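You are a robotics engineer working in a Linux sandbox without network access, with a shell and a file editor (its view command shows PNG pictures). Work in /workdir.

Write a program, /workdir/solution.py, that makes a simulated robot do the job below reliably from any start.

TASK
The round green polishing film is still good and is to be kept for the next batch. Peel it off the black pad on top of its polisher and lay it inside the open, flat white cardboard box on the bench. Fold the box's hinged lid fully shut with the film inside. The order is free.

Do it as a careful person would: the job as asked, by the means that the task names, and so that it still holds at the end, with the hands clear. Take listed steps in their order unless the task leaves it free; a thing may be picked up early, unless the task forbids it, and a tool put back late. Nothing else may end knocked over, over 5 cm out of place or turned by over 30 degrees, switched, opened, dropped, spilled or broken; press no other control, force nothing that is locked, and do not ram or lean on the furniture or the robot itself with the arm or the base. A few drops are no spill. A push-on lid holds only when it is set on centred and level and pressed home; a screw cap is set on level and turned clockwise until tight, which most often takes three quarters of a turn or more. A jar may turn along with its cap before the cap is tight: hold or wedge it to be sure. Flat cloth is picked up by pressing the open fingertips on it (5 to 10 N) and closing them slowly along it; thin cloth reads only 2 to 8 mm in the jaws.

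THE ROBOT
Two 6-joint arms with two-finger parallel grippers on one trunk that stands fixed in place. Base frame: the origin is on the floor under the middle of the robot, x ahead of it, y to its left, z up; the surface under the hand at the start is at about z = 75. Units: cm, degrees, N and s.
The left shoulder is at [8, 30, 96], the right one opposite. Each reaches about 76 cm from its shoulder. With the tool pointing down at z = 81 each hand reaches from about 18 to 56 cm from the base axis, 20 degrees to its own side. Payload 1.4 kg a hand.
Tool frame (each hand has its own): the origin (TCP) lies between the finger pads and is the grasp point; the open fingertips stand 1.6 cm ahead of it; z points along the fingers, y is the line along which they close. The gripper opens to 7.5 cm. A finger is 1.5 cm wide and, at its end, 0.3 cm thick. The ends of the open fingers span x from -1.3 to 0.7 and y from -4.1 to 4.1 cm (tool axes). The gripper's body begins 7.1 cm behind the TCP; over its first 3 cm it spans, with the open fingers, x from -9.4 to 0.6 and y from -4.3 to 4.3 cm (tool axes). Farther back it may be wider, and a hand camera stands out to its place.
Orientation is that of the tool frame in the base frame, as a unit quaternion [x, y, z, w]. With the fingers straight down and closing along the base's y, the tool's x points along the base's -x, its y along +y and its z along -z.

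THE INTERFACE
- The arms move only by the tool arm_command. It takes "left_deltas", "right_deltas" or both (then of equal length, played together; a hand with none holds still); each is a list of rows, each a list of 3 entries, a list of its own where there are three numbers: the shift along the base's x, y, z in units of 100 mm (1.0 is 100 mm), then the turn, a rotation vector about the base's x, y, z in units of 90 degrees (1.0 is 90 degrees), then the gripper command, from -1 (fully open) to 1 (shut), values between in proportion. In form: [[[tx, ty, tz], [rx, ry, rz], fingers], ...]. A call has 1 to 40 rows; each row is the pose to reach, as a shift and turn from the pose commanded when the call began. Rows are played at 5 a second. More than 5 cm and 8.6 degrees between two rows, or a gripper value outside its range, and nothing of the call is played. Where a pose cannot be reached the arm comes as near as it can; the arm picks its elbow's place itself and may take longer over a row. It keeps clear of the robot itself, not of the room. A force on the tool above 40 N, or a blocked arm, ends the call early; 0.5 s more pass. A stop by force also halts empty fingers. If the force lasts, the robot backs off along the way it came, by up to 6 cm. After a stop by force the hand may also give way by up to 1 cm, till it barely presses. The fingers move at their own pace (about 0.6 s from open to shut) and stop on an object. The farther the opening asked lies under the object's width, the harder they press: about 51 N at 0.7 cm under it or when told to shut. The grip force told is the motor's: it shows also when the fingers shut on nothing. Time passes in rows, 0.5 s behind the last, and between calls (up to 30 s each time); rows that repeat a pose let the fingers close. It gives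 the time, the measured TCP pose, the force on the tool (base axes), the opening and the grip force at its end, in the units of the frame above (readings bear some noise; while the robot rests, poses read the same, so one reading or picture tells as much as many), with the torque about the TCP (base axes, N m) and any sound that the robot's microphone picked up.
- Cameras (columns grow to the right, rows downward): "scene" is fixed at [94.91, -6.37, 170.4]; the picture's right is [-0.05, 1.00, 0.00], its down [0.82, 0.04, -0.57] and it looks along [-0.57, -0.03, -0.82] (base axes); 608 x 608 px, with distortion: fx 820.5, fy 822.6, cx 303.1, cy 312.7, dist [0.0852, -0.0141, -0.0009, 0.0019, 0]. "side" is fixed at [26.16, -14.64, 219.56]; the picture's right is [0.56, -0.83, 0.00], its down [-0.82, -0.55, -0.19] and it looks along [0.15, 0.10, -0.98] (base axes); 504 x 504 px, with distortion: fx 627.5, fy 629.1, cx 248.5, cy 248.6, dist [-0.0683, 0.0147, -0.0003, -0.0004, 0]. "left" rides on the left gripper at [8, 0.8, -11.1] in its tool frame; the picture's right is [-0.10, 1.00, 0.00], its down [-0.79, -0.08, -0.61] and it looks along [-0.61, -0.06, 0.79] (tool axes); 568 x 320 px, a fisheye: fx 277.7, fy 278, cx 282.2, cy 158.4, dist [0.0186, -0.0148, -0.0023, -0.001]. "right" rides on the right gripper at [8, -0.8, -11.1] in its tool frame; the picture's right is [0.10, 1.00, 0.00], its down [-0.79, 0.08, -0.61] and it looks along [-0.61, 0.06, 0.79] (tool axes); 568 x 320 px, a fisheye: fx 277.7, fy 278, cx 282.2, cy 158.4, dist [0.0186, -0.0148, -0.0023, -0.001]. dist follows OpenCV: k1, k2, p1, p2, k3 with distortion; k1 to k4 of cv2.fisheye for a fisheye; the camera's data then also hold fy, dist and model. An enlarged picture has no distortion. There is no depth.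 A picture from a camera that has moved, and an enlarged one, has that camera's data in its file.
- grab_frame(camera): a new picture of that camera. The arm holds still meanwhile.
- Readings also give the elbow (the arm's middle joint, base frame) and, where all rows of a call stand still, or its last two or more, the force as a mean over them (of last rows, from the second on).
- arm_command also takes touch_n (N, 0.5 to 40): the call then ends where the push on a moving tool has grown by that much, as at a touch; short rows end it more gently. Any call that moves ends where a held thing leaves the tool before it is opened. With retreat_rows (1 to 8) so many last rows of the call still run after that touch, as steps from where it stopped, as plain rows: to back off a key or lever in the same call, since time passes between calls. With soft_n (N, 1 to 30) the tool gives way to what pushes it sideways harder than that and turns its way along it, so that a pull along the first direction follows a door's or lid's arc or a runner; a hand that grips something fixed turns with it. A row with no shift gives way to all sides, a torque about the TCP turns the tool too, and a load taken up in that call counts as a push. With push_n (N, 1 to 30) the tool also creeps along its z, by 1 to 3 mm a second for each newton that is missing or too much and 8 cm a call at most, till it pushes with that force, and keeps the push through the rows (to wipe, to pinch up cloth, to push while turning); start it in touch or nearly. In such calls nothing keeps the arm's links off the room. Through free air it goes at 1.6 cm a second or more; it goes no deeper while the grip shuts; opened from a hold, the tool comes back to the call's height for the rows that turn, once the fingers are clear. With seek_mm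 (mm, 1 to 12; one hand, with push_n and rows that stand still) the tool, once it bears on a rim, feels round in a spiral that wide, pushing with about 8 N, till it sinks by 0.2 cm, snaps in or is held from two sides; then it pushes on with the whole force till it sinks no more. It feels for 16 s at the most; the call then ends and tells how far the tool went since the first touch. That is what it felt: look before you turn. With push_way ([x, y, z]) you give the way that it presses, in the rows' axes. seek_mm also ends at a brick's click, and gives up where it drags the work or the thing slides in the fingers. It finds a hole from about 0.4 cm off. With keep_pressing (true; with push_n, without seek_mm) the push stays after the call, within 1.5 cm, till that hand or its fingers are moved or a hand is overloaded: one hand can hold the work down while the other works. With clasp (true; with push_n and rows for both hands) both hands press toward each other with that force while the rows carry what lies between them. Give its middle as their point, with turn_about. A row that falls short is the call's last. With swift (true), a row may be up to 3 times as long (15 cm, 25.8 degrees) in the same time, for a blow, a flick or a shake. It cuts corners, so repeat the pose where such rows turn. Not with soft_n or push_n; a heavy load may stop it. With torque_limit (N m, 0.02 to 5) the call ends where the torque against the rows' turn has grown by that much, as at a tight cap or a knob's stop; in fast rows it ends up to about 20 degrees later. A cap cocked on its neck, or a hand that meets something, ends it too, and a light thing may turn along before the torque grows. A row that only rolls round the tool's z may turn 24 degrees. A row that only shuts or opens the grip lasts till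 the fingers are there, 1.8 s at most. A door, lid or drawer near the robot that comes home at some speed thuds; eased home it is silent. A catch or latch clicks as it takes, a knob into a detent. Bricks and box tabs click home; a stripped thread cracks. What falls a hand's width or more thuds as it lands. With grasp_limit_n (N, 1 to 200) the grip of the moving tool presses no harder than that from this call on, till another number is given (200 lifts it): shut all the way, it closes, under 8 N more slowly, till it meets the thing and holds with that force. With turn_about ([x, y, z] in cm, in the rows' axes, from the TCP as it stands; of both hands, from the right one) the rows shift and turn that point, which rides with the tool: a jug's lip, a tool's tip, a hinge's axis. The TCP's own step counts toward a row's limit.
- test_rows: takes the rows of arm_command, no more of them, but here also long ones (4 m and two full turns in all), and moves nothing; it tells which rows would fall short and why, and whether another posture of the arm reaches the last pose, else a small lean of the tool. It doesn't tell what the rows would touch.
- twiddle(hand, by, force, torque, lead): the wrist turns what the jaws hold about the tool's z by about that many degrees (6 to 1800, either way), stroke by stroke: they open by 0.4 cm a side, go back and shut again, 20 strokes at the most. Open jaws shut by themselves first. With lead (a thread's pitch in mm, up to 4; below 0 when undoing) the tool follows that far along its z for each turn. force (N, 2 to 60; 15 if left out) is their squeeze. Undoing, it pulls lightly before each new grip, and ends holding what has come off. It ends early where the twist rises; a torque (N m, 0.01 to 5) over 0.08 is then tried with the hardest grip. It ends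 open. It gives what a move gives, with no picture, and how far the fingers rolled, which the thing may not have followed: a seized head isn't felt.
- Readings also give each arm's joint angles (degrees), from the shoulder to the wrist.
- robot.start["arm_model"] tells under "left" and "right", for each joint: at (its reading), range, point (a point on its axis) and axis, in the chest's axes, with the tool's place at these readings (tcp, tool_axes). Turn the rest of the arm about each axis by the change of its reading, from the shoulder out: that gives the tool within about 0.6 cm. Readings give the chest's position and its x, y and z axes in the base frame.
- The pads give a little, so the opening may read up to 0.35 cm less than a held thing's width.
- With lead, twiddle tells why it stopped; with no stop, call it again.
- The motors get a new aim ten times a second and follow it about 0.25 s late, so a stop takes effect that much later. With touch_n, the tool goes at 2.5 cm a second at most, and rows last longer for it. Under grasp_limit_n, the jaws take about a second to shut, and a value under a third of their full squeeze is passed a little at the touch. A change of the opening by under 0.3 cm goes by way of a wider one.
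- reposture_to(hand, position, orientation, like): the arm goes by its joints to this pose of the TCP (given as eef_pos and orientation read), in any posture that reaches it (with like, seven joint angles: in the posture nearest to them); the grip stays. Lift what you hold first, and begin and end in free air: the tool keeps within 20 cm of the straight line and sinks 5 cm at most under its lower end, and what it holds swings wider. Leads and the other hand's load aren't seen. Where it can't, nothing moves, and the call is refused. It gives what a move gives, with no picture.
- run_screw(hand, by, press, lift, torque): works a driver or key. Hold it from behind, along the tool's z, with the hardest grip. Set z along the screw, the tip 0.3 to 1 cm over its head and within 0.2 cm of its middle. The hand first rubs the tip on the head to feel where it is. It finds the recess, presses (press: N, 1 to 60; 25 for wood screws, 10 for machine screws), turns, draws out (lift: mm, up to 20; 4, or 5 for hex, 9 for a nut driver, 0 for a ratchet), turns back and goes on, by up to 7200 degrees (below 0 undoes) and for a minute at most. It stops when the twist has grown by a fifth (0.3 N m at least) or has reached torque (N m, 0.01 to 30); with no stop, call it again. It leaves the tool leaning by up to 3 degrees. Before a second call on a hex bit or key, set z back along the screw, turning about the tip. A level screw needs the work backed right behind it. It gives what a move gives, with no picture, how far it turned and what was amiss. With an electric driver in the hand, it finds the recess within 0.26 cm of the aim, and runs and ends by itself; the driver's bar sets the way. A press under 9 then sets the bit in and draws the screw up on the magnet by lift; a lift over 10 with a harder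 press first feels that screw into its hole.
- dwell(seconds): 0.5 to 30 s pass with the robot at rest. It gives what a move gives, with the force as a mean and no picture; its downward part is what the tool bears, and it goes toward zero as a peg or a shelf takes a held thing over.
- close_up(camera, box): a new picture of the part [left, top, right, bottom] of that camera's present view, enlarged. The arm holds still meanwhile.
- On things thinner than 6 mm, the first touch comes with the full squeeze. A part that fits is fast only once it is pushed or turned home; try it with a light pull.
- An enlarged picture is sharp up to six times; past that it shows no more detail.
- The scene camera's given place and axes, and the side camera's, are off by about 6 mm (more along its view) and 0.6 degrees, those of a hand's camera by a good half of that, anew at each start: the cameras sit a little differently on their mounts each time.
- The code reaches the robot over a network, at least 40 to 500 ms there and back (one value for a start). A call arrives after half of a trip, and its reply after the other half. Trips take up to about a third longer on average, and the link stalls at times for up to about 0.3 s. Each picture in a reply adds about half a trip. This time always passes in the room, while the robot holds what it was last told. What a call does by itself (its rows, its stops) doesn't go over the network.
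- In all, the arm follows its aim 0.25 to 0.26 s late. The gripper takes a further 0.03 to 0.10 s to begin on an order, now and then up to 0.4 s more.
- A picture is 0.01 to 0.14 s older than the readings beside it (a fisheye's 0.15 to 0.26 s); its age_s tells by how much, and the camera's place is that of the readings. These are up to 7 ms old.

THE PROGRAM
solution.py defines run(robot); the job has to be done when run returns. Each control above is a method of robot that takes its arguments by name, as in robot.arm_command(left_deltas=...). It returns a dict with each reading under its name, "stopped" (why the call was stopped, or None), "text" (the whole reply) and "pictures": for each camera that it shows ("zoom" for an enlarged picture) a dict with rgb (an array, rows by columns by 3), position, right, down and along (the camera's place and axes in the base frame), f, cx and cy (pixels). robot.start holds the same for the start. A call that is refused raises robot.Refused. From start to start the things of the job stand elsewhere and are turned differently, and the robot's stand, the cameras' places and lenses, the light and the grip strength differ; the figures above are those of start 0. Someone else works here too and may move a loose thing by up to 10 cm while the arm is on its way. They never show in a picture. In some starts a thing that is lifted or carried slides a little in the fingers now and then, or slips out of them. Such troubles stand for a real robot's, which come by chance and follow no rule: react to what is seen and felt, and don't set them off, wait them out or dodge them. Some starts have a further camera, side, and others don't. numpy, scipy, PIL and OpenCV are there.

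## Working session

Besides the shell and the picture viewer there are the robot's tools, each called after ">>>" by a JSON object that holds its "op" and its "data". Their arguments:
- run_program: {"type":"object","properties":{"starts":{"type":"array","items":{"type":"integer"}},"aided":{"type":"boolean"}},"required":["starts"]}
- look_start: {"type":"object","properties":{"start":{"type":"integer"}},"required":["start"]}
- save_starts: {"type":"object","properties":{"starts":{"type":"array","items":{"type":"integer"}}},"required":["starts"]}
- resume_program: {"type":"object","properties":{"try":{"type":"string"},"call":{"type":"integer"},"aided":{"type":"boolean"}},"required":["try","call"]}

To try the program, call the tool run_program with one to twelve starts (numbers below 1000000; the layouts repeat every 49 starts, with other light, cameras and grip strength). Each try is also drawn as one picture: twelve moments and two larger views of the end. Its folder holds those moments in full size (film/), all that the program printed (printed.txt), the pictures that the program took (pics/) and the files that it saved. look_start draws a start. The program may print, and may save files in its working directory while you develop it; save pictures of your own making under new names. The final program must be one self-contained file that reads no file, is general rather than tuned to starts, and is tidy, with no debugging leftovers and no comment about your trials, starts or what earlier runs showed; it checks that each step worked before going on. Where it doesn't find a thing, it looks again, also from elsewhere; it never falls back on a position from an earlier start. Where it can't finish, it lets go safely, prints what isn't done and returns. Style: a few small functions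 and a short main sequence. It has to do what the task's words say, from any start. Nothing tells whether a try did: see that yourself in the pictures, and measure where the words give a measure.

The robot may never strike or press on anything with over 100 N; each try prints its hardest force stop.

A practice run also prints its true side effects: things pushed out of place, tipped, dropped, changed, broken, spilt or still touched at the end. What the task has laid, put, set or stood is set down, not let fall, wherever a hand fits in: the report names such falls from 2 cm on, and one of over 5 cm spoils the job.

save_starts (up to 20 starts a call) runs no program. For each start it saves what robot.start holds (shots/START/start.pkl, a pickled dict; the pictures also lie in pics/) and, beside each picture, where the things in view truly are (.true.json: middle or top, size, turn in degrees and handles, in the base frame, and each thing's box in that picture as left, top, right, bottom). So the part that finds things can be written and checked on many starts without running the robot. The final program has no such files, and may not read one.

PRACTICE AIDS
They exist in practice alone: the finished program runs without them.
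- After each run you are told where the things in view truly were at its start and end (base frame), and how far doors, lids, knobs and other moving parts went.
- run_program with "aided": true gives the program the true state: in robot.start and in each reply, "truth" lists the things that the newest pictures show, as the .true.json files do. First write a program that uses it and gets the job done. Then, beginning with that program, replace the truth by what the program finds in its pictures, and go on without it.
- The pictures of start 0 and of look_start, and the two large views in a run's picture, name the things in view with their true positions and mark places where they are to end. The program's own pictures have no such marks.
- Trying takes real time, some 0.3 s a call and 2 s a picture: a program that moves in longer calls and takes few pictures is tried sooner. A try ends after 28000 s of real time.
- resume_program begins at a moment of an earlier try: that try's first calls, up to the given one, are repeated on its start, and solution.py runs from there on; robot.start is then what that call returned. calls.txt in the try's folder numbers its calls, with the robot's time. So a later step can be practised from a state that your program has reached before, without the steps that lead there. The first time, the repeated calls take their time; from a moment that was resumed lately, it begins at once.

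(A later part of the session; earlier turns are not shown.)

```bash
cd /workdir; cat dev/p/a_head.py dev/p/b_see.py dev/p/c_plan.py dev/p/d_arm.py
```

```text
"""Take the green film off its polisher, lay it in its box and fold the lid shut.

The film lies flush on its pad, so a fingertip first slides its edge out over
the rim. The jaws pinch that edge, lift the film off and roll it down into the
box. A fingertip then swings the lid shut. Units are cm and degrees.
"""
from contextlib import suppress
from itertools import product

import cv2
import numpy as np
from scipy import ndimage
from scipy.optimize import least_squares
from scipy.spatial.transform import Rotation as Rot

UP = np.array([0.0, 0.0, 1.0])
BENCH_Z = 75.0
FILM_R, PAD_HIGH = 6.35, 26.9             # the film's radius; the polisher's height up to its pad
PAD_R, TRAY_R = 6.75, 9.0
OVERHANG = 4.7                           # how far off the pad's middle the film is drawn
PLATE = np.array([-0.7, -0.3, -3.4])     # middle of the polisher's top plate from its pad
PLATE_HALF, POST_OFF = 11.9, 9.4
RIM_HALF, RIM_HIGH, FLOOR = 6.9, 1.4, 0.4
SLACK = 0.5                              # how far off its middle the box holds the film flat
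HINGE = np.array([7.0, 0.0, 1.5])        # box frame: on the bench, x toward the hinge
LID_HALF, LID_OPEN = 7.05, 125.0
TIP = np.array([0.0, 0.0, 1.6])          # fingertips in the tool frame
FINGER = np.array([[0.85, 2.27, -6.2], [0.84, 2.25, -5.45],      # a shut finger's outline
                   [0.79, 0.65, -1.45], [0.75, 0.2, 1.3]])       # as the hand's camera sees it
FINGER_END = np.array([[-1.3, 0, 1.6], [0.7, 0, 1.6], [-2.2, 0, 0], [0.7, 0, 0]])
WRIST = np.array([4.42, 0.0, 16.6])      # TCP from the wrist's centre, tool axes
UPPER_ARM, FOREARM, WRIST_LINK = 26.4, 25.22, 7.41
JAWS_AJAR = 2.2
MOST_ROOM = 3.5                          # more room round the hand is of no use


class GiveUp(Exception):
    """A step could not be done."""


def turn(axes, angles):
    return Rot.from_euler(axes, angles, degrees=True)


def way(azimuth):
    return np.array([np.cos(np.radians(azimuth)), np.sin(np.radians(azimuth)), 0.0])


def bearing(vector):
    return np.degrees(np.arctan2(vector[1], vector[0]))


def tool(heading, tilt, roll):
    """Fingers down, then tilted toward a heading and rolled about their own axis."""
    return turn('ZYZ', [heading, 180 - tilt, roll])


class Frame:
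    """A place and an orientation."""

    def __init__(self, p, R):
        self.p, self.R = np.array(p, float), R

    def out(self, points):
        return self.p + self.R.apply(points)

    def into(self, points):
        return self.R.inv().apply(points - self.p)

    def carry(self, other):
        return Frame(self.out(other.p), self.R * other.R)

    def inverse(self):
        return Frame(self.into(np.zeros(3)), self.R.inv())

    def shifted(self, shift):
        return Frame(self.p + shift, self.R)

    @property
    def yaw(self):
        return bearing(self.R.apply([1, 0, 0]))


def level(p, yaw=0.0):
    return Frame(p, turn('z', yaw))


# ---------------------------------------------------------------- seeing

class View:
    """A picture that can be sampled at points of the room; what is not seen reads NaN."""

    def __init__(self, picture, hand_error=None):
        self.picture, self.eye = picture, np.array(picture['position'], float)
        self.axes = np.array([picture['right'], picture['down'], picture['along']])
        self.focal = np.array([picture['f'], picture.get('fy', picture['f'])])
        self.centre = np.array([picture['cx'], picture['cy']])
        rgb = picture['rgb'].astype(np.float32)
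        if hand_error:
            self.eye, self.axes = hand_error.out(self.eye), hand_error.R.apply(self.axes)
            rows, columns = np.indices(rgb.shape[:2])
            shut_fingers = (rows - self.centre[1] + 0.13 * self.focal[1]
                            > 1.34 * np.abs(columns - self.centre[0]))
            rgb[shut_fingers] = np.nan
        self.grey, self.blue = rgb.mean(axis=2), rgb[..., 2]
        self.green = rgb[..., 1] - (rgb[..., 0] + rgb[..., 2]) / 2
        self.filmy = self.green + 0.2 * self.grey        # glare turns the green film white

    def pixels(self, points):
        pic = self.picture
        seen = (points - self.eye) @ self.axes.T
        off = np.hypot(seen[..., 0], seen[..., 1]) + 1e-9
        angle, k = np.minimum(np.arctan2(off, seen[..., 2]), 1.3), pic.get('dist', [0, 0])
        if pic.get('model') == 'fisheye':
            radius = angle * np.polyval([k[3], k[2], k[1], k[0], 1], angle**2)
        else:
            radius = np.tan(angle) * np.polyval([k[1], k[0], 1], np.minimum(np.tan(angle)**2, 1))
        return seen[..., :2] * (radius / off)[..., None] * self.focal + self.centre

    def sample(self, image, points):
        u, v = np.moveaxis(self.pixels(points), -1, 0)
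        return ndimage.map_coordinates(image, [v, u], order=1, cval=np.nan)


def grid(frame, half, step):
    """Points of a square in the frame's plane, indexed [x, y]."""
    ticks = np.arange(-half, half + step / 2, step)
    flat = np.array(np.meshgrid(ticks, ticks, [0.0], indexing='ij')).reshape(3, -1).T
    return frame.out(flat).reshape(len(ticks), len(ticks), 3)


def find_disc(view, middle, span, heights):
    """Where a level green disc of the film's size stands out most, and by how much."""
    radii = np.linalg.norm(grid(level([0, 0, 0]), 8, 0.5), axis=2)
    disc, ring = (radii < FILM_R) * 1.0, ((radii > FILM_R) & (radii < 8)) * 1.0
    found = []
    for z in heights:
        points = grid(level([middle[0], middle[1], z]), span + 8, 0.5)
        filmy = view.sample(view.filmy, points)
        inside, around = (
            cv2.filter2D(np.nan_to_num(filmy), -1, area)
            / np.maximum(cv2.filter2D(np.isfinite(filmy) * 1.0, -1, area), 0.6 * area.sum())
            for area in (disc, ring))
        score, points = (inside - np.maximum(around, 0))[16:-16, 16:-16], points[16:-16, 16:-16]
        best = np.unravel_index(score.argmax(), score.shape)
        found.append((score[best], points[best]))
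    return max(found, key=lambda item: item[0])


def find_tray(view, expected):
    """The middle of the black tray under the pad, from its near rim on the lighter plate."""
    spots = grid(level(expected), 7, 0.2)
    normals = np.array([way(bearing(view.eye - expected) + aside) for aside in range(-85, 86, 5)])
    light = np.log(np.where(view.green < 35, view.grey, np.nan) + 10)
    rings = [view.sample(light, spots[:, :, None] + (TRAY_R + off) * normals)
             for off in (-2.2, -0.3, 0.3, 0.8, 1.3)]
    step = np.nan_to_num(np.min(rings[2:], axis=0) - np.fmax(*rings[:2]))
    score = np.tanh(step / 0.6).mean(axis=2) + 0.08 * (np.linalg.norm(spots - expected, axis=2) < 1)
    return spots[np.unravel_index(score.argmax(), score.shape)]


def find_squares(view, middle, span, half, yaws, slack):
    """Level squares near `middle` whose sides lie on straight edges, the clearest first."""
    step, found = 0.2, []
    side, rim = int(round(half / step)), int(round(half / step)) + 5
    for yaw in yaws:
        points = grid(level(middle, yaw), span + rim * step, step)
        top, score = np.log(view.sample(view.grey, points) + 30), 0
        for axis in (0, 1):
            slope = np.tanh(np.nan_to_num(np.gradient(top, axis=axis)) / 0.03)
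            lines = np.abs(ndimage.uniform_filter1d(slope, int(1.8 * side), axis=1 - axis))
            lines = np.sqrt(ndimage.maximum_filter1d(lines, int(2 * slack / step) + 1, axis=axis))
            lines = ndimage.uniform_filter1d(lines, 5, axis=axis)
            score = score + np.roll(lines, side, axis) + np.roll(lines, -side, axis)
        score, points = score[rim:-rim, rim:-rim], points[rim:-rim, rim:-rim]
        best = np.unravel_index(score.argmax(), score.shape)
        found.append((score[best], level(points[best], yaw)))
    return [frame for _, frame in sorted(found, key=lambda item: -item[0])]


def edge_table(image, pixels, along, ridge):
    """How clearly the image steps down, or shows a thin bright line, across each outline point."""
    across = along[:, ::-1] * [-1, 1] / np.linalg.norm(along, axis=1)[:, None]
    patch = (pixels[:, None, None] + np.arange(-40, 40.1, 0.25)[:, None, None] * across[:, None, None]
             + np.linspace(-1, 1, 5)[:, None] * along[:, None, None])
    profile = ndimage.map_coordinates(image, [patch[..., 1], patch[..., 0]], order=1, cval=np.nan)
    profile = ndimage.gaussian_filter1d(profile.mean(axis=2), 2, axis=1)
    if ridge:
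        outer, inner = (np.maximum(profile - np.roll(profile, shift, axis=1), 0) for shift in (-12, 12))
        strength = np.nan_to_num(np.sqrt(inner * (outer + 0.1 * inner)))
    else:
        strength = np.nan_to_num(np.maximum(np.roll(profile, 4, 1) - np.roll(profile, -4, 1), 0))
    strength[:, :12] = strength[:, -12:] = 0
    return across, strength / (strength + 15)


def fit_outline(view, image, frame, points, tangents, doubt, ridge):
    """Shift and turn a frame, by about `doubt` cm, until its outline lies on the image's edges.

    Also gives how clearly each point of the outline was seen, from 0 to 1.
    """
    random, x = np.random.default_rng(0), np.zeros(6)
    spread, index = np.array([1, 1, 1, 2.5, 2.5, 2.5]) * doubt, np.arange(len(points))

    def placed(x):
        return Frame(frame.p + x[:3], Rot.from_rotvec(x[3:], degrees=True) * frame.R)

    for widest in (1.0, 0.2):
        pixels = view.pixels(placed(x).out(points))
        along = view.pixels(placed(x).out(points + tangents)) - pixels
        across, table = edge_table(image, pixels, along, ridge)
        slopes = np.array([((view.pixels(placed(x + 0.01 * unit).out(points)) - pixels) * across).sum(1)
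                           for unit in np.eye(6)]) * 100 * table.any(axis=1)
        crowd = np.zeros((1, 6))
        for blur in np.geomspace(widest * 20, 0.2, 12):
            stiffness = slopes @ slopes.T / (len(points) * blur**2) + np.diag(1 / spread**2)
            trials = random.multivariate_normal(np.zeros(6), np.linalg.inv(stiffness) / 3, 4000)
            crowd = np.vstack([crowd, crowd[random.integers(len(crowd), size=4000)] + trials])
            cells = np.clip(np.rint(4 * crowd @ slopes).astype(int) + 160, 0, 320)
            clear = ndimage.maximum_filter1d(table, 1 + 2 * int(blur), axis=1)[index, cells]
            order = np.argsort(0.004 * (((x + crowd) / spread)**2).sum(1) - clear.mean(1))
            crowd = crowd[order[:100]]
        x = x + crowd[0]
    return placed(x), clear[order[0]]


def find_film(view, near, span, rises, doubt, clarity=0.3):
    """The film, if its outline is seen within `span` of `near` and about one of `rises` above it."""
    score, disc = find_disc(view, near.p, span, near.p[2] + np.array(rises))
    normals = np.array([way(azimuth) for azimuth in range(0, 360, 6)])
    film, clear = fit_outline(view, view.filmy, Frame(disc, near.R), FILM_R * normals,
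                              np.cross(UP, normals) * 0.3, doubt, False)
    return film if score > 15 and clear.mean() > clarity else None


def square(half, high):
    """Points and tangents round a level square."""
    normals = np.repeat([way(azimuth) for azimuth in range(0, 360, 90)], 12, axis=0)
    tangents = np.cross(UP, normals)
    return half * normals + high * UP + np.tile(np.linspace(-6, 6, 12), 4)[:, None] * tangents, tangents / 2


def fit_box(view, frame):
    return fit_outline(view, view.grey, frame, *square(RIM_HALF, RIM_HIGH), 1.5, True)


def fit_shut_lid(view, frame):
    return fit_outline(view, view.blue, frame, *square(LID_HALF, 0), 1.5, False)


def fit_fingers(views, hand):
    """Where the shut fingers appear in the tool frame; they alone are dark in all the views."""
    corners = np.vstack([FINGER, FINGER[::-1] * [1, -1, 1]])
    points = np.linspace(corners[:-1], corners[1:], 19)[1::2].reshape(-1, 3)
    tangents = np.tile(np.diff(corners, axis=0), (9, 1))
    tangents *= 0.1 / np.linalg.norm(tangents, axis=1)[:, None]
    eye, brightest = hand.into(views[-1].eye), np.max([view.grey for view in views], axis=0)
    frame, clear = fit_outline(views[-1], -brightest, Frame(views[-1].eye, hand.R), points - eye,
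                               tangents, 0.3, False)
    return hand.inverse().carry(Frame(frame.out(-eye), frame.R)), clear


def lid_vote(view, box):
    """1 if plain light card stands up at this box's hinge, -1 if not, 0 if that is hidden."""
    lid = lid_frame(box, LID_OPEN)
    grey = view.sample(cv2.GaussianBlur(view.grey, (0, 0), 1.5),
                       grid(Frame(lid.out([5, 0, 0]), lid.R), 4, 0.25))
    rough = np.abs(grey - ndimage.convolve(grey, np.ones((7, 7)) / 49, mode='nearest'))
    card = (rough < 0.9) & (grey > 0.6 * np.nanpercentile(view.grey, 90))
    return np.mean((2.0 * card - 1) * np.isfinite(rough))


# ---------------------------------------------------------------- planning

def joints(side, pose):
    """Swing, shoulder, elbow, wrist, sway and roll (radians) that put the tool at a pose."""
    wrist = pose.out(-WRIST) - [6, 30 * side, 96]
    swing = np.arctan2(wrist[1], wrist[0])
    pitch, sway, roll = (Rot.from_euler('z', -swing) * pose.R).as_euler('YXZ')
    pitch %= 2 * np.pi
    out = np.hypot(*wrist[:2]) - 2 - WRIST_LINK * np.sin(pitch)
    high = wrist[2] - WRIST_LINK * np.cos(pitch)
    elbow = np.arccos(np.clip((out**2 + high**2 - UPPER_ARM**2 - FOREARM**2)
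                              / (2 * UPPER_ARM * FOREARM), -1, 1))
    shoulder = np.arctan2(high, out) + np.angle(UPPER_ARM + FOREARM * np.exp(1j * elbow))
    return np.array([swing, shoulder, elbow, pitch + shoulder - elbow, sway, roll])


def links(side, q):
    """Where the elbow, the forearm's end and the wrist's centre are."""
    ends = np.cumsum([2 + UPPER_ARM * np.exp(1j * q[1]), FOREARM * np.exp(1j * (q[1] - q[2])),
                      WRIST_LINK * 1j * np.exp(-1j * (q[3] - q[1] + q[2]))])
    return [6, 30 * side, 96] + np.outer(ends.real, way(np.degrees(q[0]))) + np.outer(ends.imag, UP)


def tool_pose(side, q):
    R = Rot.from_euler('z', q[0]) * Rot.from_euler('YXZ', [q[3] - q[1] + q[2], q[4], q[5]])
    return Frame(links(side, q)[2] + R.apply(WRIST), R)


def spare_reach(q):
    """How far the joints are from their limits and the elbow from straight, as a length."""
    elbow, wrist, sway, roll = np.degrees(q[2:])
    angle = min(160 - elbow, 88 - abs(wrist - 103.8), 88 - abs(sway), 118 - abs(roll))
    return min(angle / 4, (elbow - 20) / 6)


def hand_points(opening):
    """Points on the hand's outline in the tool frame, without the fingertips."""
    parts = [((-9.4, 0.6), (-4.3, 4.3), (-9.5, -7.1)), ((-7.3, -1.5), (-2.9, 2.9), (-22, -10)),
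             ((7.2, 10.2), (-2.1, 2.1), (-13.4, -10.4)), ((-1.5, 7.2), (-1, 1), (-12.7, -11.5))]
    for z, back, thick in ((-2, 3.3, 1.6), (-4, 4.6, 2.3), (-5.5, 8.3, 2.6)):
        parts.append(((-back, 0.6), (-opening / 2 - thick, opening / 2 + thick), (z, z)))
    return np.array([point for part in parts for point in product(
        *(np.linspace(a, b, int(np.ceil((b - a) / 2.5)) + 1) for a, b in part))])


def obstacles(pad):
    """Blocks (frame, middle, half sizes) round the polisher, what stands by it and the robot's plate."""
    blocks = [((0, 0, -12), (12, 12, 12)), ((0, 0, -16), (14.8, 12, 8.5)),
              ((0, 0, -18.5), (17.6, 12, 5)), ((0, 0, -15.5), (17.5, 40, 8)),
              ((-20.1, -31.3, -18.5), (6.5, 8, 5)), ((0, 48.9, -3.2), (13, 13, 12)),
              ((0, 0, -24), (80, 80, 1))]
    for x, y in product((-1, 1), repeat=2):
        corner = np.array([x, y, 0])
        blocks += [(corner * POST_OFF + 4.4 * UP, (1.4, 1.4, 4.4)),
                   (corner * (POST_OFF - 1.2) + 4.2 * UP, (1, 1, 0.5)),
                   (corner * (POST_OFF + 2) + 6.2 * UP, (2.6, 2.6, 1.2))]
    return [(level([0, 0, 82]), 0, (15, 45, 3.5))] + [(pad, PLATE + at, half) for at, half in blocks]


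def lid_frame(box, angle):
    """Origin on the hinge, x along the lid, z out of its inner face."""
    return Frame(box.out(HINGE), box.R * turn('y', 180 + angle))


def lid_blocks(box):
    """Blocks round the open lid and its tab."""
    lid = lid_frame(box, LID_OPEN)
    return [(lid, (7.1, 0, 0), (7.1, 7, 0.1)), (lid, (14.6, 0, 0), (0.6, 1.5, 0.1))]


def clearance(points, blocks):
    least = np.inf
    for frame, middle, half in blocks:
        over = np.abs(frame.into(points) - middle) - half
        gaps = np.linalg.norm(np.maximum(over, 0), axis=1) + np.minimum(over.max(axis=1), 0)
        least = min(least, gaps.min())
    return least


def cramp(room):
    return 6 / np.clip(room, 0.1, MOST_ROOM)


def cheapest(arm, options, blocks, opening=0.0):
    """Cost and poses of the (penalty, poses) option that best keeps off joint limits and blocks."""
    hand, least, best = hand_points(opening), 25.0, None
    for penalty, poses in sorted(options, key=lambda option: option[0]):
        if penalty + cramp(MOST_ROOM) >= least:
            break
        postures = [joints(arm.side, pose) for pose in poses]
        room = min(spare_reach(q - arm.offsets) for q in postures)
        if penalty + cramp(room) < least:
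            forearms = [np.linspace(*links(arm.side, q)[:2], 8) - 3.5 * UP for q in postures]
            room = min(room, clearance(np.vstack([pose.out(hand) for pose in poses] + forearms), blocks))
            if penalty + cramp(room) < least:
                least, best = penalty + cramp(room), poses
    return least, best


def choose(arm, options, blocks, opening=0.0):
    _, poses = cheapest(arm, options, blocks, opening)
    if poses is None:
        raise GiveUp('there is no room for the hand')
    return poses


# ---------------------------------------------------------------- moving

class Arm:
    """One arm. Its joints read some degrees off; `offsets` is learnt from what its camera sees."""

    def __init__(self, robot, side):
        self.robot, self.side, self.name = robot, side, 'left' if side > 0 else 'right'
        self.base, self.opening = np.array([6.0, 30 * side, 0]), 7.5
        self.offsets, self.sightings, self.mount = np.zeros(6), [], level([0, 0, 0])
        self.read(robot.start)
        self.sent = self.reading

    def read(self, reply):
        self.reading = Frame(reply[self.name + '_eef_pos'],
                             Rot.from_quat(reply[self.name + '_orientation']))
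        self.width = reply[self.name + '_width']

    def corrected(self, pose, sign=1):
        return tool_pose(self.side, joints(self.side, pose) + sign * self.offsets)

    @property
    def pose(self):
        return self.corrected(self.reading)

    @property
    def aim(self):
        return self.corrected(self.sent)

    @property
    def holds(self):
        return self.opening == 0 and self.width > 0.07

    def radial(self, point):
        return bearing(point - self.base)

    def play(self, poses):
        for first in range(0, len(poses), 40):
            part = [self.corrected(pose, -1) for pose in poses[first:first + 40]]
            rows = [[((pose.p - self.sent.p) / 10).tolist(),
                     ((pose.R * self.sent.R.inv()).as_rotvec(degrees=True) / 90).tolist(),
                     1 - self.opening / 3.75] for pose in part]
            reply = self.robot.arm_command(**{self.name + '_deltas': rows})
            self.read(reply)
            cut_short = reply['stopped'] or 'out of reach' in reply['text']
            self.sent = self.reading if cut_short else part[-1]
            if reply['stopped']:
                raise GiveUp(reply['stopped'])

    def move(self, *goals, step=1.0):
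        """Straight lines through the goals, `step` cm a row."""
        poses, start = [], self.aim
        for goal in goals:
            shift, spin = goal.p - start.p, (goal.R * start.R.inv()).as_rotvec()
            count = int(max(np.linalg.norm(shift) / step, np.linalg.norm(spin) / 0.1)) + 1
            poses += [Frame(start.p + t * shift, Rot.from_rotvec(t * spin) * start.R)
                      for t in np.linspace(0, 1, count + 1)[1:]]
            start = goal
        self.play(poses)

    def swing(self, goal):
        """A long move that keeps every joint between its two end values."""
        start, end = joints(self.side, self.aim), joints(self.side, goal)
        count = int(np.linalg.norm((end - start) / [0.04, 0.04, 0.05, 0.07, 0.07, 0.1])) + 1
        self.play([tool_pose(self.side, start + t * (end - start))
                   for t in np.linspace(0, 1, count + 1)[1:]])

    def settle(self, goal):
        """Lead the aim on until the soft joints bring the hand to the goal; gives the miss."""
        self.move(goal, step=0.5)
        for _ in range(3):
            miss = goal.p - self.pose.p
            if np.linalg.norm(miss) < 0.15 or np.linalg.norm(self.aim.p + miss - goal.p) > 1.5:
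                break
            self.move(Frame(self.aim.p + miss, goal.R * self.pose.R.inv() * self.aim.R), step=0.5)
        return np.linalg.norm(goal.p - self.pose.p)

    def press(self, lead):
        """Come down until something holds the hand `lead` cm above its aim."""
        for _ in range(6):
            short = lead - (self.pose.p[2] - self.aim.p[2])
            if short < 0.15:
                return
            self.move(self.aim.shifted(-short * UP), step=0.3)

    def drag(self, goal):
        """Draw a pressed fingertip along, leading the aim on until the hand is over the goal."""
        for _ in range(3):
            miss = (goal - self.pose.p) * [1, 1, 0]
            if np.linalg.norm(miss) < 0.15:
                return
            self.move(self.aim.shifted(miss), step=0.25)

    def grip(self, opening):
        self.opening = opening
        self.play([self.aim] * 5)

    def picture(self):
        return self.robot.grab_frame(camera=self.name)['pictures'][self.name]

    def view(self, points=None):
        """What the hand's camera sees, enlarged to the given points if any."""
        error = self.pose.carry(self.mount).carry(self.reading.inverse())
        view = View(self.picture(), error)
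        if points is None:
            return view
        pixels, size = view.pixels(points).reshape(-1, 2), np.array(view.grey.shape[::-1])
        box = [*np.clip(pixels.min(0), 0, size - 40), *np.clip(pixels.max(0), 40, size)]
        reply = self.robot.close_up(camera=self.name, box=[int(edge) for edge in box])
        return View(reply['pictures']['zoom'], error)

    def learn(self, seen, place, doubts):
        """Refit the offsets so that all things seen lie level and at their known places.

        `doubts` are those of x, y, z and the tilt. Gives the thing just seen as it then appears.
        """
        local = self.pose.inverse().carry(seen)
        self.sightings.append((joints(self.side, self.reading), local, place, doubts))

        def misses(offsets):
            found = [np.degrees(offsets) / 3]
            for q, local, place, doubts in self.sightings:
                thing = tool_pose(self.side, q + offsets).carry(local)
                found += [(thing.p - place) / doubts[:3], np.degrees(thing.R.apply(UP)[:2]) / doubts[3]]
            return np.concatenate(found)

        self.offsets = least_squares(misses, self.offsets, loss='soft_l1', f_scale=2).x
        seen = self.pose.carry(local)
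        return level(seen.p, seen.yaw)
```

```bash
cd /workdir; ls runs/071_start5071 runs/071_start5071/pics | head -80; cat runs/071_start5071/log.txt | head -100; grep -h '!!' runs/071_*/log.txt; cat dev/p/z_dbg.py
```

```text
runs/071_start5071:
calls.txt
film
film.png
log.txt
pics
printed.txt
solution.py
states.txt

runs/071_start5071/pics:
000_left.json
000_left.png
000_right.json
000_right.png
000_scene.json
000_scene.png
000_side.json
000_side.png
010_side.json
010_side.png
011_left.json
011_left.png
014_left.json
014_left.png
016_left.json
016_left.png
019_left.json
019_left.png
020_left.json
020_left.png
021_zoom.json
021_zoom.png
026_left.json
026_left.png
027_zoom.json
027_zoom.png
028_left.json
028_left.png
030_left.json
030_left.png
031_zoom.json
031_zoom.png
043_left.json
043_left.png
047_left.json
047_left.png
048_zoom.json
048_zoom.png
061_left.json
061_left.png
066_left.json
066_left.png
067_zoom.json
067_zoom.png
080_left.json
080_left.png
084_left.json
084_left.png
085_zoom.json
085_zoom.png
089_left.json
089_left.png
090_zoom.json
090_zoom.png
105_left.json
105_left.png
106_left.json
106_left.png
107_zoom.json
107_zoom.png
114_left.json
114_left.png
115_zoom.json
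115_zoom.png
120_left.json
120_left.png
121_zoom.json
121_zoom.png
126_left.json

#1 withdraw:517 l t 1.9 cmd [48.26 29.97 93.61] lag [-0.   -0.03 -0.37] dR [ 0.   0.9 -0.2] w 7.51 F [ 7.6 -0.1  2.5] cl 9.0 el 41
#2 withdraw:519 l t 5.4 cmd [ 24.  22. 102.] lag [0.23 0.   0.04] dR [-0.2  0.1 -0.1] w 0.0 F [ 4.4 -1.2  4.2] cl 9.0 el 60
#3 rest:512 l t 9.1 cmd [ 23.93  31.57 105.  ] lag [-0.    0.06  0.  ] dR [0.  0.5 0.2] w 0.0 F [-1.1 -1.5 -2.2] cl 9.0 el 97
#4 withdraw:517 r t 11.0 cmd [ 38.3  -30.02  93.45] lag [-0.03  0.   -0.18] dR [0.3 0.8 0. ] w 7.49 F [ 3.6 -0.8  0.8] cl 9.0 el 81
#5 withdraw:519 r t 13.7 cmd [ 24. -22. 102.] lag [ 0.32  0.04 -0.21] dR [0.4 0.3 0.4] w 0.0 F [ 2.2 -0.6 -0.2] cl 9.0 el 89
#6 rest:512 r t 17.3 cmd [ 23.93 -31.57 105.  ] lag [ 0.05 -0.1   0.08] dR [-0.   0.3 -0.2] w 0.0 F [ 1.2 -0.6  2.7] cl 9.0 el 97
   #7 find_disc -> 72.39 [ 77.   18.  101.9] 
   fit_film -> <[ 77.18  17.79 102.01] yaw 0.1 tilt [-0.4 -0.2]> clear 0.78 [0.78 0.78 0.78 0.78]
   #7 find_film -> <[ 77.18  17.79 102.01] yaw 0.1 tilt [-0.4 -0.2]> 
   #7 find_pad -> <[ 77.24  17.84 101.9 ] yaw 44.5 tilt [0. 0.]> 
#9 look_out:525 l t 25.5 cmd [ 35.49   9.35 113.  ] lag [-0.13  0.24  0.33] dR [-0.3 -0.1  0.1] w 0.0 F [0.8 0.2 2.3] cl 11.1 el 98
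#11 look_out:525 l t 28.4 cmd [ 40.77  20.68 113.  ] lag [ 0.08  0.05 -0.01] dR [ 0.2  0.1 -0. ] w 0.0 F [-1.2 -1.9  0.8] cl 11.0 el 105
   #12 fit_fingers -> <[-0.18  0.11  0.16] yaw -0.0 tilt [-0.5  0.2]> clear 0.74 [0.71 0.76 0.78 0.74] 
#13 look_down:531 l t 33.2 cmd [ 47.94  13.68 104.  ] lag [-0.07  0.3   0.1 ] dR [-0.1 -0.4  0.3] w 0.0 F [-6.2  3.5 -4.3] cl 8.1 el 81
   #16 fit_box -> <[54.3  -1.31 75.37] yaw 15.9 tilt [-0.2  0.4]> clear 0.72 [0.76 0.73 0.81 0.59] 
   #16 lid_vote -> -0.51 
   #16 lid_vote -> -0.80 
   #16 lid_vote -> -0.57 
   #16 lid_vote -> 0.04 
   offsets [-0.  -0.2  0.2  0.1 -0.1  0.1]
   #16 on_bench -> <[54.11 -1.11 75.01] yaw -74.1 tilt [0. 0.]> 
   #16 find_box -> <[54.11 -1.11 75.01] yaw -74.1 tilt [0. 0.]> 
#17 look_out:525 l t 39.5 cmd [ 41.49  23.94 113.  ] lag [ 0.08 -0.18 -0.03] dR [-0.1  0.4 -0.3] w 0.0 F [ 2.3 -1.7  2.5] cl 7.4 el 82
#18 look_at_pad:579 l t 45.7 cmd [ 60.48  20.7  113.9 ] lag [-0.24 -0.08 -0.06] dR [ 0.3 -0.  -0.6] w 0.0 F [-8.9  3.4 -5.6] cl 7.1 el 59
   #20 find_disc -> 53.12 [ 76.74  18.34 101.9 ] 
   fit_film -> <[ 76.81  18.41 102.07] yaw -0.2 tilt [-0.4  1.9]> clear 0.70 [0.71 0.71 0.68 0.69]
   #20 find_film -> <[ 76.81  18.41 102.07] yaw -0.2 tilt [-0.4  1.9]> 
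   #20 sight_film -> <[ 76.81  18.41 102.07] yaw -0.2 tilt [-0.4  1.9]> 
   #21 find_tray -> [76.52 17.9  98.67] 
   offsets [-0.2 -0.8 -0.7  0.6  0.3  2.3]
   #21 calibrate -> <[ 76.9   17.91 101.97] yaw 44.5 tilt [0. 0.]> 
#22 look_at_pad:579 l t 49.7 cmd [ 60.15  20.77 113.97] lag [ 0.12 -0.29 -0.5 ] dR [ 0.4  0.6 -0.5] w 0.0 F [ 4.6 -1.9  2. ] cl 7.1 el 60
   #24 find_disc -> 64.12 [ 76.9   17.91 101.97] 
   fit_film -> <[ 76.91  17.95 102.05] yaw -0.1 tilt [-0.1  0.1]> clear 0.73 [0.74 0.73 0.71 0.72]
   #24 find_film -> <[ 76.91  17.95 102.05] yaw -0.1 tilt [-0.1  0.1]> 
   #24 sight_film -> <[ 76.91  17.95 102.05] yaw -0.1 tilt [-0.1  0.1]> 
   choose pen 1.53 reach 2.9 clear 2.5 heading -25 tilt 72 q [  6.  52.  39. 124.  30. -15.]
#25 slide_film:697 l t 57.2 cmd [ 67.76  26.98 111.07] lag [-0.25 -0.22  0.37] dR [ 0.5 -0.1  0.2] w 0.0 F [-2.3 -1.3  0.2] cl 4.8 el 40
#26 slide_film:698 l t 60.2 cmd [ 72.67  21.99 104.57] lag [-0.31  0.24  0.2 ] dR [ 0.3  0.1 -0.2] w 0.0 F [-11.1   0.9  -3.2] cl 1.8 el 33
#27 slide_film:699 l t 61.7 cmd [ 72.67  21.99 103.37] lag [-0.15  0.19  0.29] dR [ 0.3  0.  -0.1] w 0.0 F [1.6 0.  1.5] cl 2.0 el 34
#28 slide_film:700+ l t 63.2 cmd [ 72.67  21.99 102.36] lag [0.1  0.19 0.63] dR [ 0.2 -0.9 -0.1] w 0.0 F [8.3 0.4 3.3] cl 2.5 el 37
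#29 slide_film:700+ l t 64.5 cmd [ 72.67  21.99 101.68] lag [0.33 0.15 1.2 ] dR [ 0.1 -2.2 -0.1] w 0.0 F [-0.7  1.3  1.2] cl 2.5 el 40
#30 slide_film:701+ l t 66.7 cmd [ 71.12  23.06 101.68] lag [ 0.58 -0.31  1.23] dR [-0.  -2.8 -0.2] w 0.0 F [ 7.8 -0.6  2.4] cl 2.3 el 42
#31 slide_film:701+ l t 68.0 cmd [ 70.87  23.52 101.68] lag [ 0.48 -0.21  0.93] dR [-0.2 -1.7 -0.1] w 0.0 F [ 6.5 -0.5  1.5] cl 2.4 el 50
#32 slide_film:702 l t 70.9 cmd [ 71.46  23.21 107.07] lag [-0.13 -0.06  0.68] dR [-0.2 -0.8 -0.2] w 0.0 F [-1.6  0.  -0.7] cl 2.6 el 33
   cling score 0.000 
   #33 film_clings -> False 
#34 slide_film:704 l t 73.3 cmd [ 67.76  26.98 111.07] lag [ 0.35 -0.09 -0.71] dR [-0.2  0.5  0.2] w 0.0 F [ 1.7  1.1 -0.6] cl 3.9 el 34
#35 look_at_pad:579 l t 79.2 cmd [ 60.15  20.77 113.97] lag [ 0.3  -0.   -0.54] dR [-0.3  0.4  0.2] w 0.0 F [ 3.7 -0.6 -0.4] cl 4.8 el 40
   #37 find_disc -> 60.19 [ 76.4   17.91 101.97] 
   fit_film -> <[ 76.46  17.97 102.03] yaw 0.3 tilt [-0.2  0.1]> clear 0.71 [0.72 0.73 0.69 0.7 ]
   #37 find_film -> <[ 76.46  17.97 102.03] yaw 0.3 tilt [-0.2  0.1]> 
   #37 sight_film -> <[ 76.46  17.97 102.03] yaw 0.3 tilt [-0.2  0.1]> 
   choose pen 1.57 reach 3.1 clear 2.5 heading -25 tilt 72 q [  6.  53.  40. 124.  30. -15.]
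#38 slide_film:697 l t 86.7 cmd [ 67.55  27.21 111.07] lag [-0.28 -0.15  0.22] dR [ 0.4 -0.1 -0.1] w 0.0 F [-13.5  -2.9  -5.3] cl 4.8 el 41
#39 slide_film:698 l t 89.7 cmd [ 72.45  22.22 104.57] lag [-0.25  0.17  0.26] dR [ 0.1  0.2 -0.2] w 0.0 F [-11.3   0.5  -2.1] cl 2.1 el 34
#40 slide_film:699 l t 91.4 cmd [ 72.45  22.22 103.37] lag [-0.02  0.16  0.83] dR [ 0.1 -0.5 -0.3] w 0.0 F [2.6 0.3 1.9] cl 2.2 el 35
#41 slide_film:700+ l t 92.5 cmd [ 72.45  22.22 102.9 ] lag [-0.05  0.09  0.1 ] dR [ 0.1  0.  -0.3] w 0.0 F [-1.1  0.2  0.6] cl 2.5 el 39
#42 slide_film:700+ l t 94.1 cmd [ 72.45  22.22 101.7 ] lag [0.26 0.09 1.19] dR [ 0.1 -2.  -0.4] w 0.0 F [-1.6  0.8  1.2] cl 2.5 el 40
#43 slide_film:701+ l t 96.2 cmd [ 71.26  23.2  101.7 ] lag [ 0.62 -0.3   1.24] dR [-0.1 -2.7 -0.3] w 0.0 F [ 8.6 -0.2  1.7] cl 2.4 el 43
#44 slide_film:701+ l t 97.5 cmd [ 70.9   23.59 101.7 ] lag [ 0.34 -0.03  0.37] dR [-0.3 -1.  -0.1] w 0.0 F [ 4.7 -0.2  1.4] cl 2.5 el 49
#45 slide_film:701+ l t 98.5 cmd [ 71.18  23.33 101.7 ] lag [-0.13  0.06  0.01] dR [-0.3  0.1 -0.2] w 0.0 F [-5.3 -1.  -1.4] cl 2.5 el 49
#46 slide_film:702 l t 101.5 cmd [ 71.52  23.3  107.07] lag [-0.22  0.02  0.55] dR [-0.2 -0.7 -0.2] w 0.0 F [-6.4 -0.2 -1.8] cl 2.6 el 32
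   cling score 0.000 
   #47 film_clings -> False 
#48 slide_film:704 l t 103.9 cmd [ 67.55  27.21 111.07] lag [ 0.35 -0.1  -0.58] dR [-0.3  0.1  0.1] w 0.0 F [12.6  0.   4.3] cl 4.0 el 34
#49 look_at_pad:579 l t 109.8 cmd [ 60.15  20.77 113.97] lag [ 0.14 -0.03 -0.48] dR [-0.1  0.4 -0.1] w 0.0 F [ 6.4 -1.3  2.2] cl 4.8 el 41
   #51 find_disc -> 58.93 [ 76.4   18.41 101.97] 
   fit_film -> <[ 76.59  18.53 102.06] yaw -0.6 tilt [-0.2  0.1]> clear 0.71 [0.71 0.73 0.7  0.71]
   #51 find_film -> <[ 76.59  18.53 102.06] yaw -0.6 tilt [-0.2  0.1]> 
   #51 sight_film -> <[ 76.59  18.53 102.06] yaw -0.6 tilt [-0.2  0.1]> 
   choose pen 1.18 reach 2.4 clear 2.3 heading -25 tilt 72 q [  5.  51.  37. 125.  29. -16.]
#52 slide_film:697 l t 117.5 cmd [ 68.19  26.6  111.07] lag [-0.19 -0.1   0.35] dR [ 0.4 -0.1  0.2] w 0.0 F [7.  0.4 3.8] cl 4.6 el 37
#53 slide_film:698 l t 120.5 cmd [ 73.09  21.61 104.57] lag [-0.3   0.1   0.25] dR [0.2 0.1 0. ] w 0.0 F [-8.8  1.  -2.2] cl 1.5 el 30
#54 slide_film:699 l t 122.3 cmd [ 73.09  21.61 103.37] lag [-0.06  0.14  0.1 ] dR [ 0.2  0.1 -0.2] w 0.0 F [-0.6  0.7  1.1] cl 1.7 el 31
#55 slide_film:700+ l t 123.8 cmd [ 73.09  21.61 102.17] lag [0.25 0.08 0.79] dR [ 0.2 -1.7 -0.1] w 0.0 F [7.8 0.6 3.5] cl 2.3 el 34
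#56 slide_film:700+ l t 124.8 cmd [ 73.09  21.61 101.66] lag [0.32 0.19 1.22] dR [ 0.1 -2.2 -0.2] w 0.0 F [1.1 0.1 1.2] cl 2.3 el 38
#57 slide_film:701+ l t 127.6 cmd [ 71.07  22.98 101.66] lag [ 0.57 -0.49  1.24] dR [-0.1 -2.8 -0.2] w 0.0 F [ 0.8 -0.6  0.7] cl 2.2 el 39
#58 slide_film:701+ l t 128.9 cmd [ 70.82  23.66 101.66] lag [ 0.36 -0.44  0.9 ] dR [-0.4 -1.7 -0.2] w 0.0 F [7.  0.3 1.2] cl 2.3 el 50
#59 slide_film:701+ l t 129.8 cmd [ 71.03  23.61 101.66] lag [ 0.06 -0.32  0.72] dR [-0.4 -1.2 -0.1] w 0.0 F [ 0.5 -0.1 -0.1] cl 2.5 el 50
#60 slide_film:702 l t 132.7 cmd [ 71.39  23.17 107.07] lag [-0.17 -0.    0.79] dR [-0.3 -0.6 -0.1] w 0.0 F [-6.5 -0.6 -2.2] cl 2.7 el 33
   cling score 0.000 
   #61 film_clings -> False 
#62 slide_film:704 l t 135.1 cmd [ 68.19  26.6  111.07] lag [ 0.38 -0.19 -0.42] dR [-0.2  0.2  0.3] w 0.0 F [ 5.7 -0.7  1.2] cl 3.8 el 34
#63 look_at_pad:579 l t 141.2 cmd [ 60.15  20.77 113.97] lag [ 0.35 -0.03 -0.38] dR [-0.1  0.3  0.1] w 0.0 F [ 7.5 -3.2  4.3] cl 4.6 el 38
   #65 find_disc -> 59.64 [ 74.9   20.41 101.97] 
   fit_film -> <[ 74.64  20.44 101.99] yaw 0.5 tilt [-0.4  0.3]> clear 0.71 [0.7  0.72 0.71 0.71]
   #65 find_film -> <[ 74.64  20.44 101.99] yaw 0.5 tilt [-0.4  0.3]> 
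   #65 sight_film -> <[ 74.64  20.44 101.99] yaw 0.5 tilt [-0.4  0.3]> 
   #65 slide_film -> <[ 74.64  20.44 101.99] yaw 0.5 tilt [-0.4  0.3]> 
   choose pen 2.00 reach 3.9 clear 1.9 heading -33 tilt 66 q [ 12.  57.  44. 135.  41. -67.]
#66 peel_film:725 l t 149.8 cmd [ 62.6   28.28 112.79] lag [-0.13 -0.02  0.47] dR [ 0.4 -0.5  0. ] w 0.0 F [3.5 0.2 2.8] cl 3.5 el 45
#67 peel_film:726 l t 152.0 cmd [ 65.53  26.37 106.79] lag [-0.18  0.21  0.84] dR [ 0.2 -0.8 -0.2] w 0.0 F [-4.7  0.3  0.7] cl 4.9 el 46
   #69 find_disc -> 67.08 [ 74.64  19.94 101.66] 
   fit_film -> <[ 75.09  19.81 101.39] yaw -0.3 tilt [-0.   0.3]> clear 0.66 [0.71 0.71 0.52 0.72]
   #69 find_film -> <[ 75.09  19.81 101.39] yaw -0.3 tilt [-0.   0.3]> 
   #69 sight_film -> <[ 75.09  19.81 101.39] yaw -0.3 tilt [-0.   0.3]> 
#70 peel_film:730+ l t 155.6 cmd [ 67.24  24.92 102.19] lag [-0.21  0.23  0.99] dR [ 0.2 -0.9 -0.4] w 2.19 F [0.8 1.2 1.4] cl 1.9 el 51
#71 peel_film:730+ l t 156.9 cmd [ 67.45  24.69 101.2 ] lag [-0.18  0.24  0.93] dR [ 0.2 -1.  -0.3] w 2.19 F [ 2.6 -0.3  4.8] cl 1.8 el 54
   !! None ['heard: thud']
   !! None ['heard: thud']
   !! None ['heard: thud']
   !! None ['heard: thud']
   !! None ['heard: thud']
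   !! None ['heard: thud']
   !! None ['heard: thud']
   !! None ['heard: thud']


# ---- development hooks
import inspect, traceback
np.set_printoptions(precision=2,suppress=True,linewidth=200)
def log(*a):
    with open('log.txt','a') as f: print(*a,file=f)
TRUTH={}; NCALL=[0]
def tru():
    f,b,l=(TRUTH.get(n) for n in ('polishing film','lapping film box','film box lid'))
    s=''
    if f: s+=' film %s top %s'%(f['centre'],f['top_z'])
    if b: s+=' box %s yaw %s tilt %s'%(b['centre'],b['yaw'],b['tilt'])
    if l and b: s+=' hinge %.0f lid %s'%(bearing(np.array(l['pivot'])-b['centre']),l['now'])
    if f and l and b and f['centre'][2]<80: s+=' inbox %s'%level(b['centre'],bearing(np.array(l['pivot'])-b['centre'])).into(np.array(f['centre']))
    return s and 'TRUE'+s
def _hook(robot):
    for t in robot.start.get('truth',[]): TRUTH.setdefault(t['name'],t)
    for n in ('arm_command','grab_frame','close_up','dwell'):
        def wrap(fn,n):
            def f(**k):
                o=fn(**k); NCALL[0]+=1
                for t in o.get('truth',[]) or []:
                    if t['name'] in ('polishing film','lapping film box','film box lid'): TRUTH[t['name']]=t
                if n=='arm_command':
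                    extra=[l for l in o['text'].split('\n') if not l.startswith(('left_','right_','t:','chest','right joints','left joints','stopped','truth'))]
                    if extra or o['stopped']: log('   !!',o['stopped'],extra)
                return o
            return f
        setattr(robot,n,wrap(getattr(robot,n),n))
_read=Arm.read
def _r(s,o):
    _read(s,o); s.o=o
Arm.read=_r
_play=Arm.play
def _p(s,poses,**k):
    try: _play(s,poses,**k)
    finally:
        o=s.o; st=[f for f in inspect.stack()[1:] if f.function not in ('move','swing','grip','_p','play')]
        fr=st[1] if st[0].function in ('settle','press','drag') else st[0]
        cl=min(clearance(p.out(hand_points(s.opening)),obstacles(PADS[-1])) for p in poses) if PADS else 9; el=min(np.degrees(joints(s.side,p)[2]-s.offsets[2]) for p in poses)
        log('#%d %s:%d%s'%(NCALL[0],fr.function,fr.lineno,'+'*(fr is not st[0])),s.name[0],'t',o['t'],'cmd',poses[-1].p,'lag',s.pose.p-poses[-1].p,'dR',(s.pose.R*poses[-1].R.inv()).as_rotvec(degrees=True).round(1),'w',s.width,'F',np.array(o[s.name+'_wrist_force']),'cl %.1f el %.0f'%(cl,el))
        if any(k in SRC(fr) for k in SHOTS): snap(s)
Arm.play=_p
SHOTS=[]; PADS=[]
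def SRC(fr): return (fr.code_context or [''])[0]
def snap(s):
    s.robot.grab_frame(camera=s.name); v=SCENE[0]; X=s.pose.out(TIP*2); u,w=v.pixels(X); Q=12*v.focal[0]/np.linalg.norm(X-v.eye)
    s.robot.close_up(camera='scene',box=[int(max(0,u-Q)),int(max(0,w-Q)),int(min(608,u+Q)),int(min(608,w+Q))]); log('      snap',tru())
SCENE=[]
def show(x):
    if isinstance(x,Frame): return '<%s yaw %.1f tilt %s>'%(x.p,x.yaw,np.degrees(x.R.apply(UP)[:2]).round(1))
    if isinstance(x,View): return 'view'
    if isinstance(x,tuple): return ' '.join(show(y) for y in x)
    if isinstance(x,np.ndarray) and x.size>8: return 'clear %.2f %s'%(x.mean(),x[:len(x)//4*4].reshape(4,-1).mean(1))
    if isinstance(x,(float,np.floating)): return '%.2f'%x
    return str(x)
STEPS=('slide_film','peel_film','lay_film','fold_lid','centre_film','find_box','shut_lid')
def fl(f): return [f.p.tolist(),f.R.as_quat().tolist()]
def unfl(x): return Frame(x[0],Rot.from_quat(x[1]))
def dump(name,a):
    import json; s=a[0]
    with open('states.txt','a') as f: print(json.dumps(dict(call=NCALL[0],name=name,side=s.side,opening=s.opening,offsets=s.offsets.tolist(),mount=fl(s.mount),sent=fl(s.sent),sightings=[[q.tolist(),fl(l),np.array(p).tolist(),[min(x,1e9) for x in d]] for q,l,p,d in s.sightings],args=[fl(x) if isinstance(x,Frame) else x.tolist() for x in a[1:] if isinstance(x,(Frame,np.ndarray))])),file=f)
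def undump(robot,d):
    s=Arm(robot,d['side']); s.opening=d['opening']; s.offsets=np.array(d['offsets']); s.mount=unfl(d['mount']); s.sent=unfl(d['sent'])
    s.sightings=[(np.array(q),unfl(l),np.array(p),dd) for q,l,p,dd in d['sightings']]; return s,[unfl(x) if len(x)==2 else np.array(x) for x in d['args']]
def _trace(name,truth=False):
    fn=globals()[name]
    def f(*a,**k):
        if a and isinstance(a[0],Arm) and name in STEPS: dump(name,a)
        r=fn(*a,**k); log('   #%d %s ->'%(NCALL[0],name),show(r),tru() if truth else '')
        if name in ('find_pad','calibrate'): PADS.append(r)
        return r
    globals()[name]=f
for _n in ('find_tray','fit_box','fit_shut_lid','find_film','lid_vote','find_disc','fit_fingers','film_clings'): _trace(_n)
for _n in ('find_pad','find_box','slide_film','peel_film','lay_film','sight_filled_box','follow_box','draw_film','fold_lid','sight_film','on_bench','lid_is_shut','centre_film','calibrate'):
    if _n in globals(): _trace(_n,True)
_fo=fit_outline
def fit_outline(view,image,*a):
    r=_fo(view,image,*a)
    if image is view.filmy: log('   fit_film ->',show(r))
    return r
_bo=ndimage.binary_opening
def _bo2(*a):
    r=_bo(*a); log('   cling score %.3f'%r.mean(),tru()); return r
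ndimage.binary_opening=_bo2
_learn=Arm.learn
def _l(s,*a):
    r=_learn(s,*a); log('   offsets',np.degrees(s.offsets).round(1)); return r
Arm.learn=_l
_choose=choose
def choose(arm,options,blocks,opening=0.0):
    r=_choose(arm,options,blocks,opening); pen=[o[0] for o in options if o[1] is r][0]
    z=r[0].R.apply(UP)
    log('   choose pen %.2f reach %.1f clear %.1f heading %.0f tilt %.0f q %s'%(pen,min(spare_reach(joints(arm.side,p)-arm.offsets) for p in r),clearance(np.vstack([p.out(hand_points(opening)) for p in r]),blocks),bearing(z),np.degrees(np.arccos(-z[2])),np.degrees(joints(arm.side,r[0])).round()))
    return r
_run=run
def run(robot):
    _hook(robot); log(tru())
    if 'scene' in robot.start['pictures']: SCENE.append(View(robot.start['pictures']['scene']))
    try: _run(robot)
    except Exception: log(traceback.format_exc()); print(traceback.format_exc().strip().split('\n')[-1])
    log('END',tru())
```

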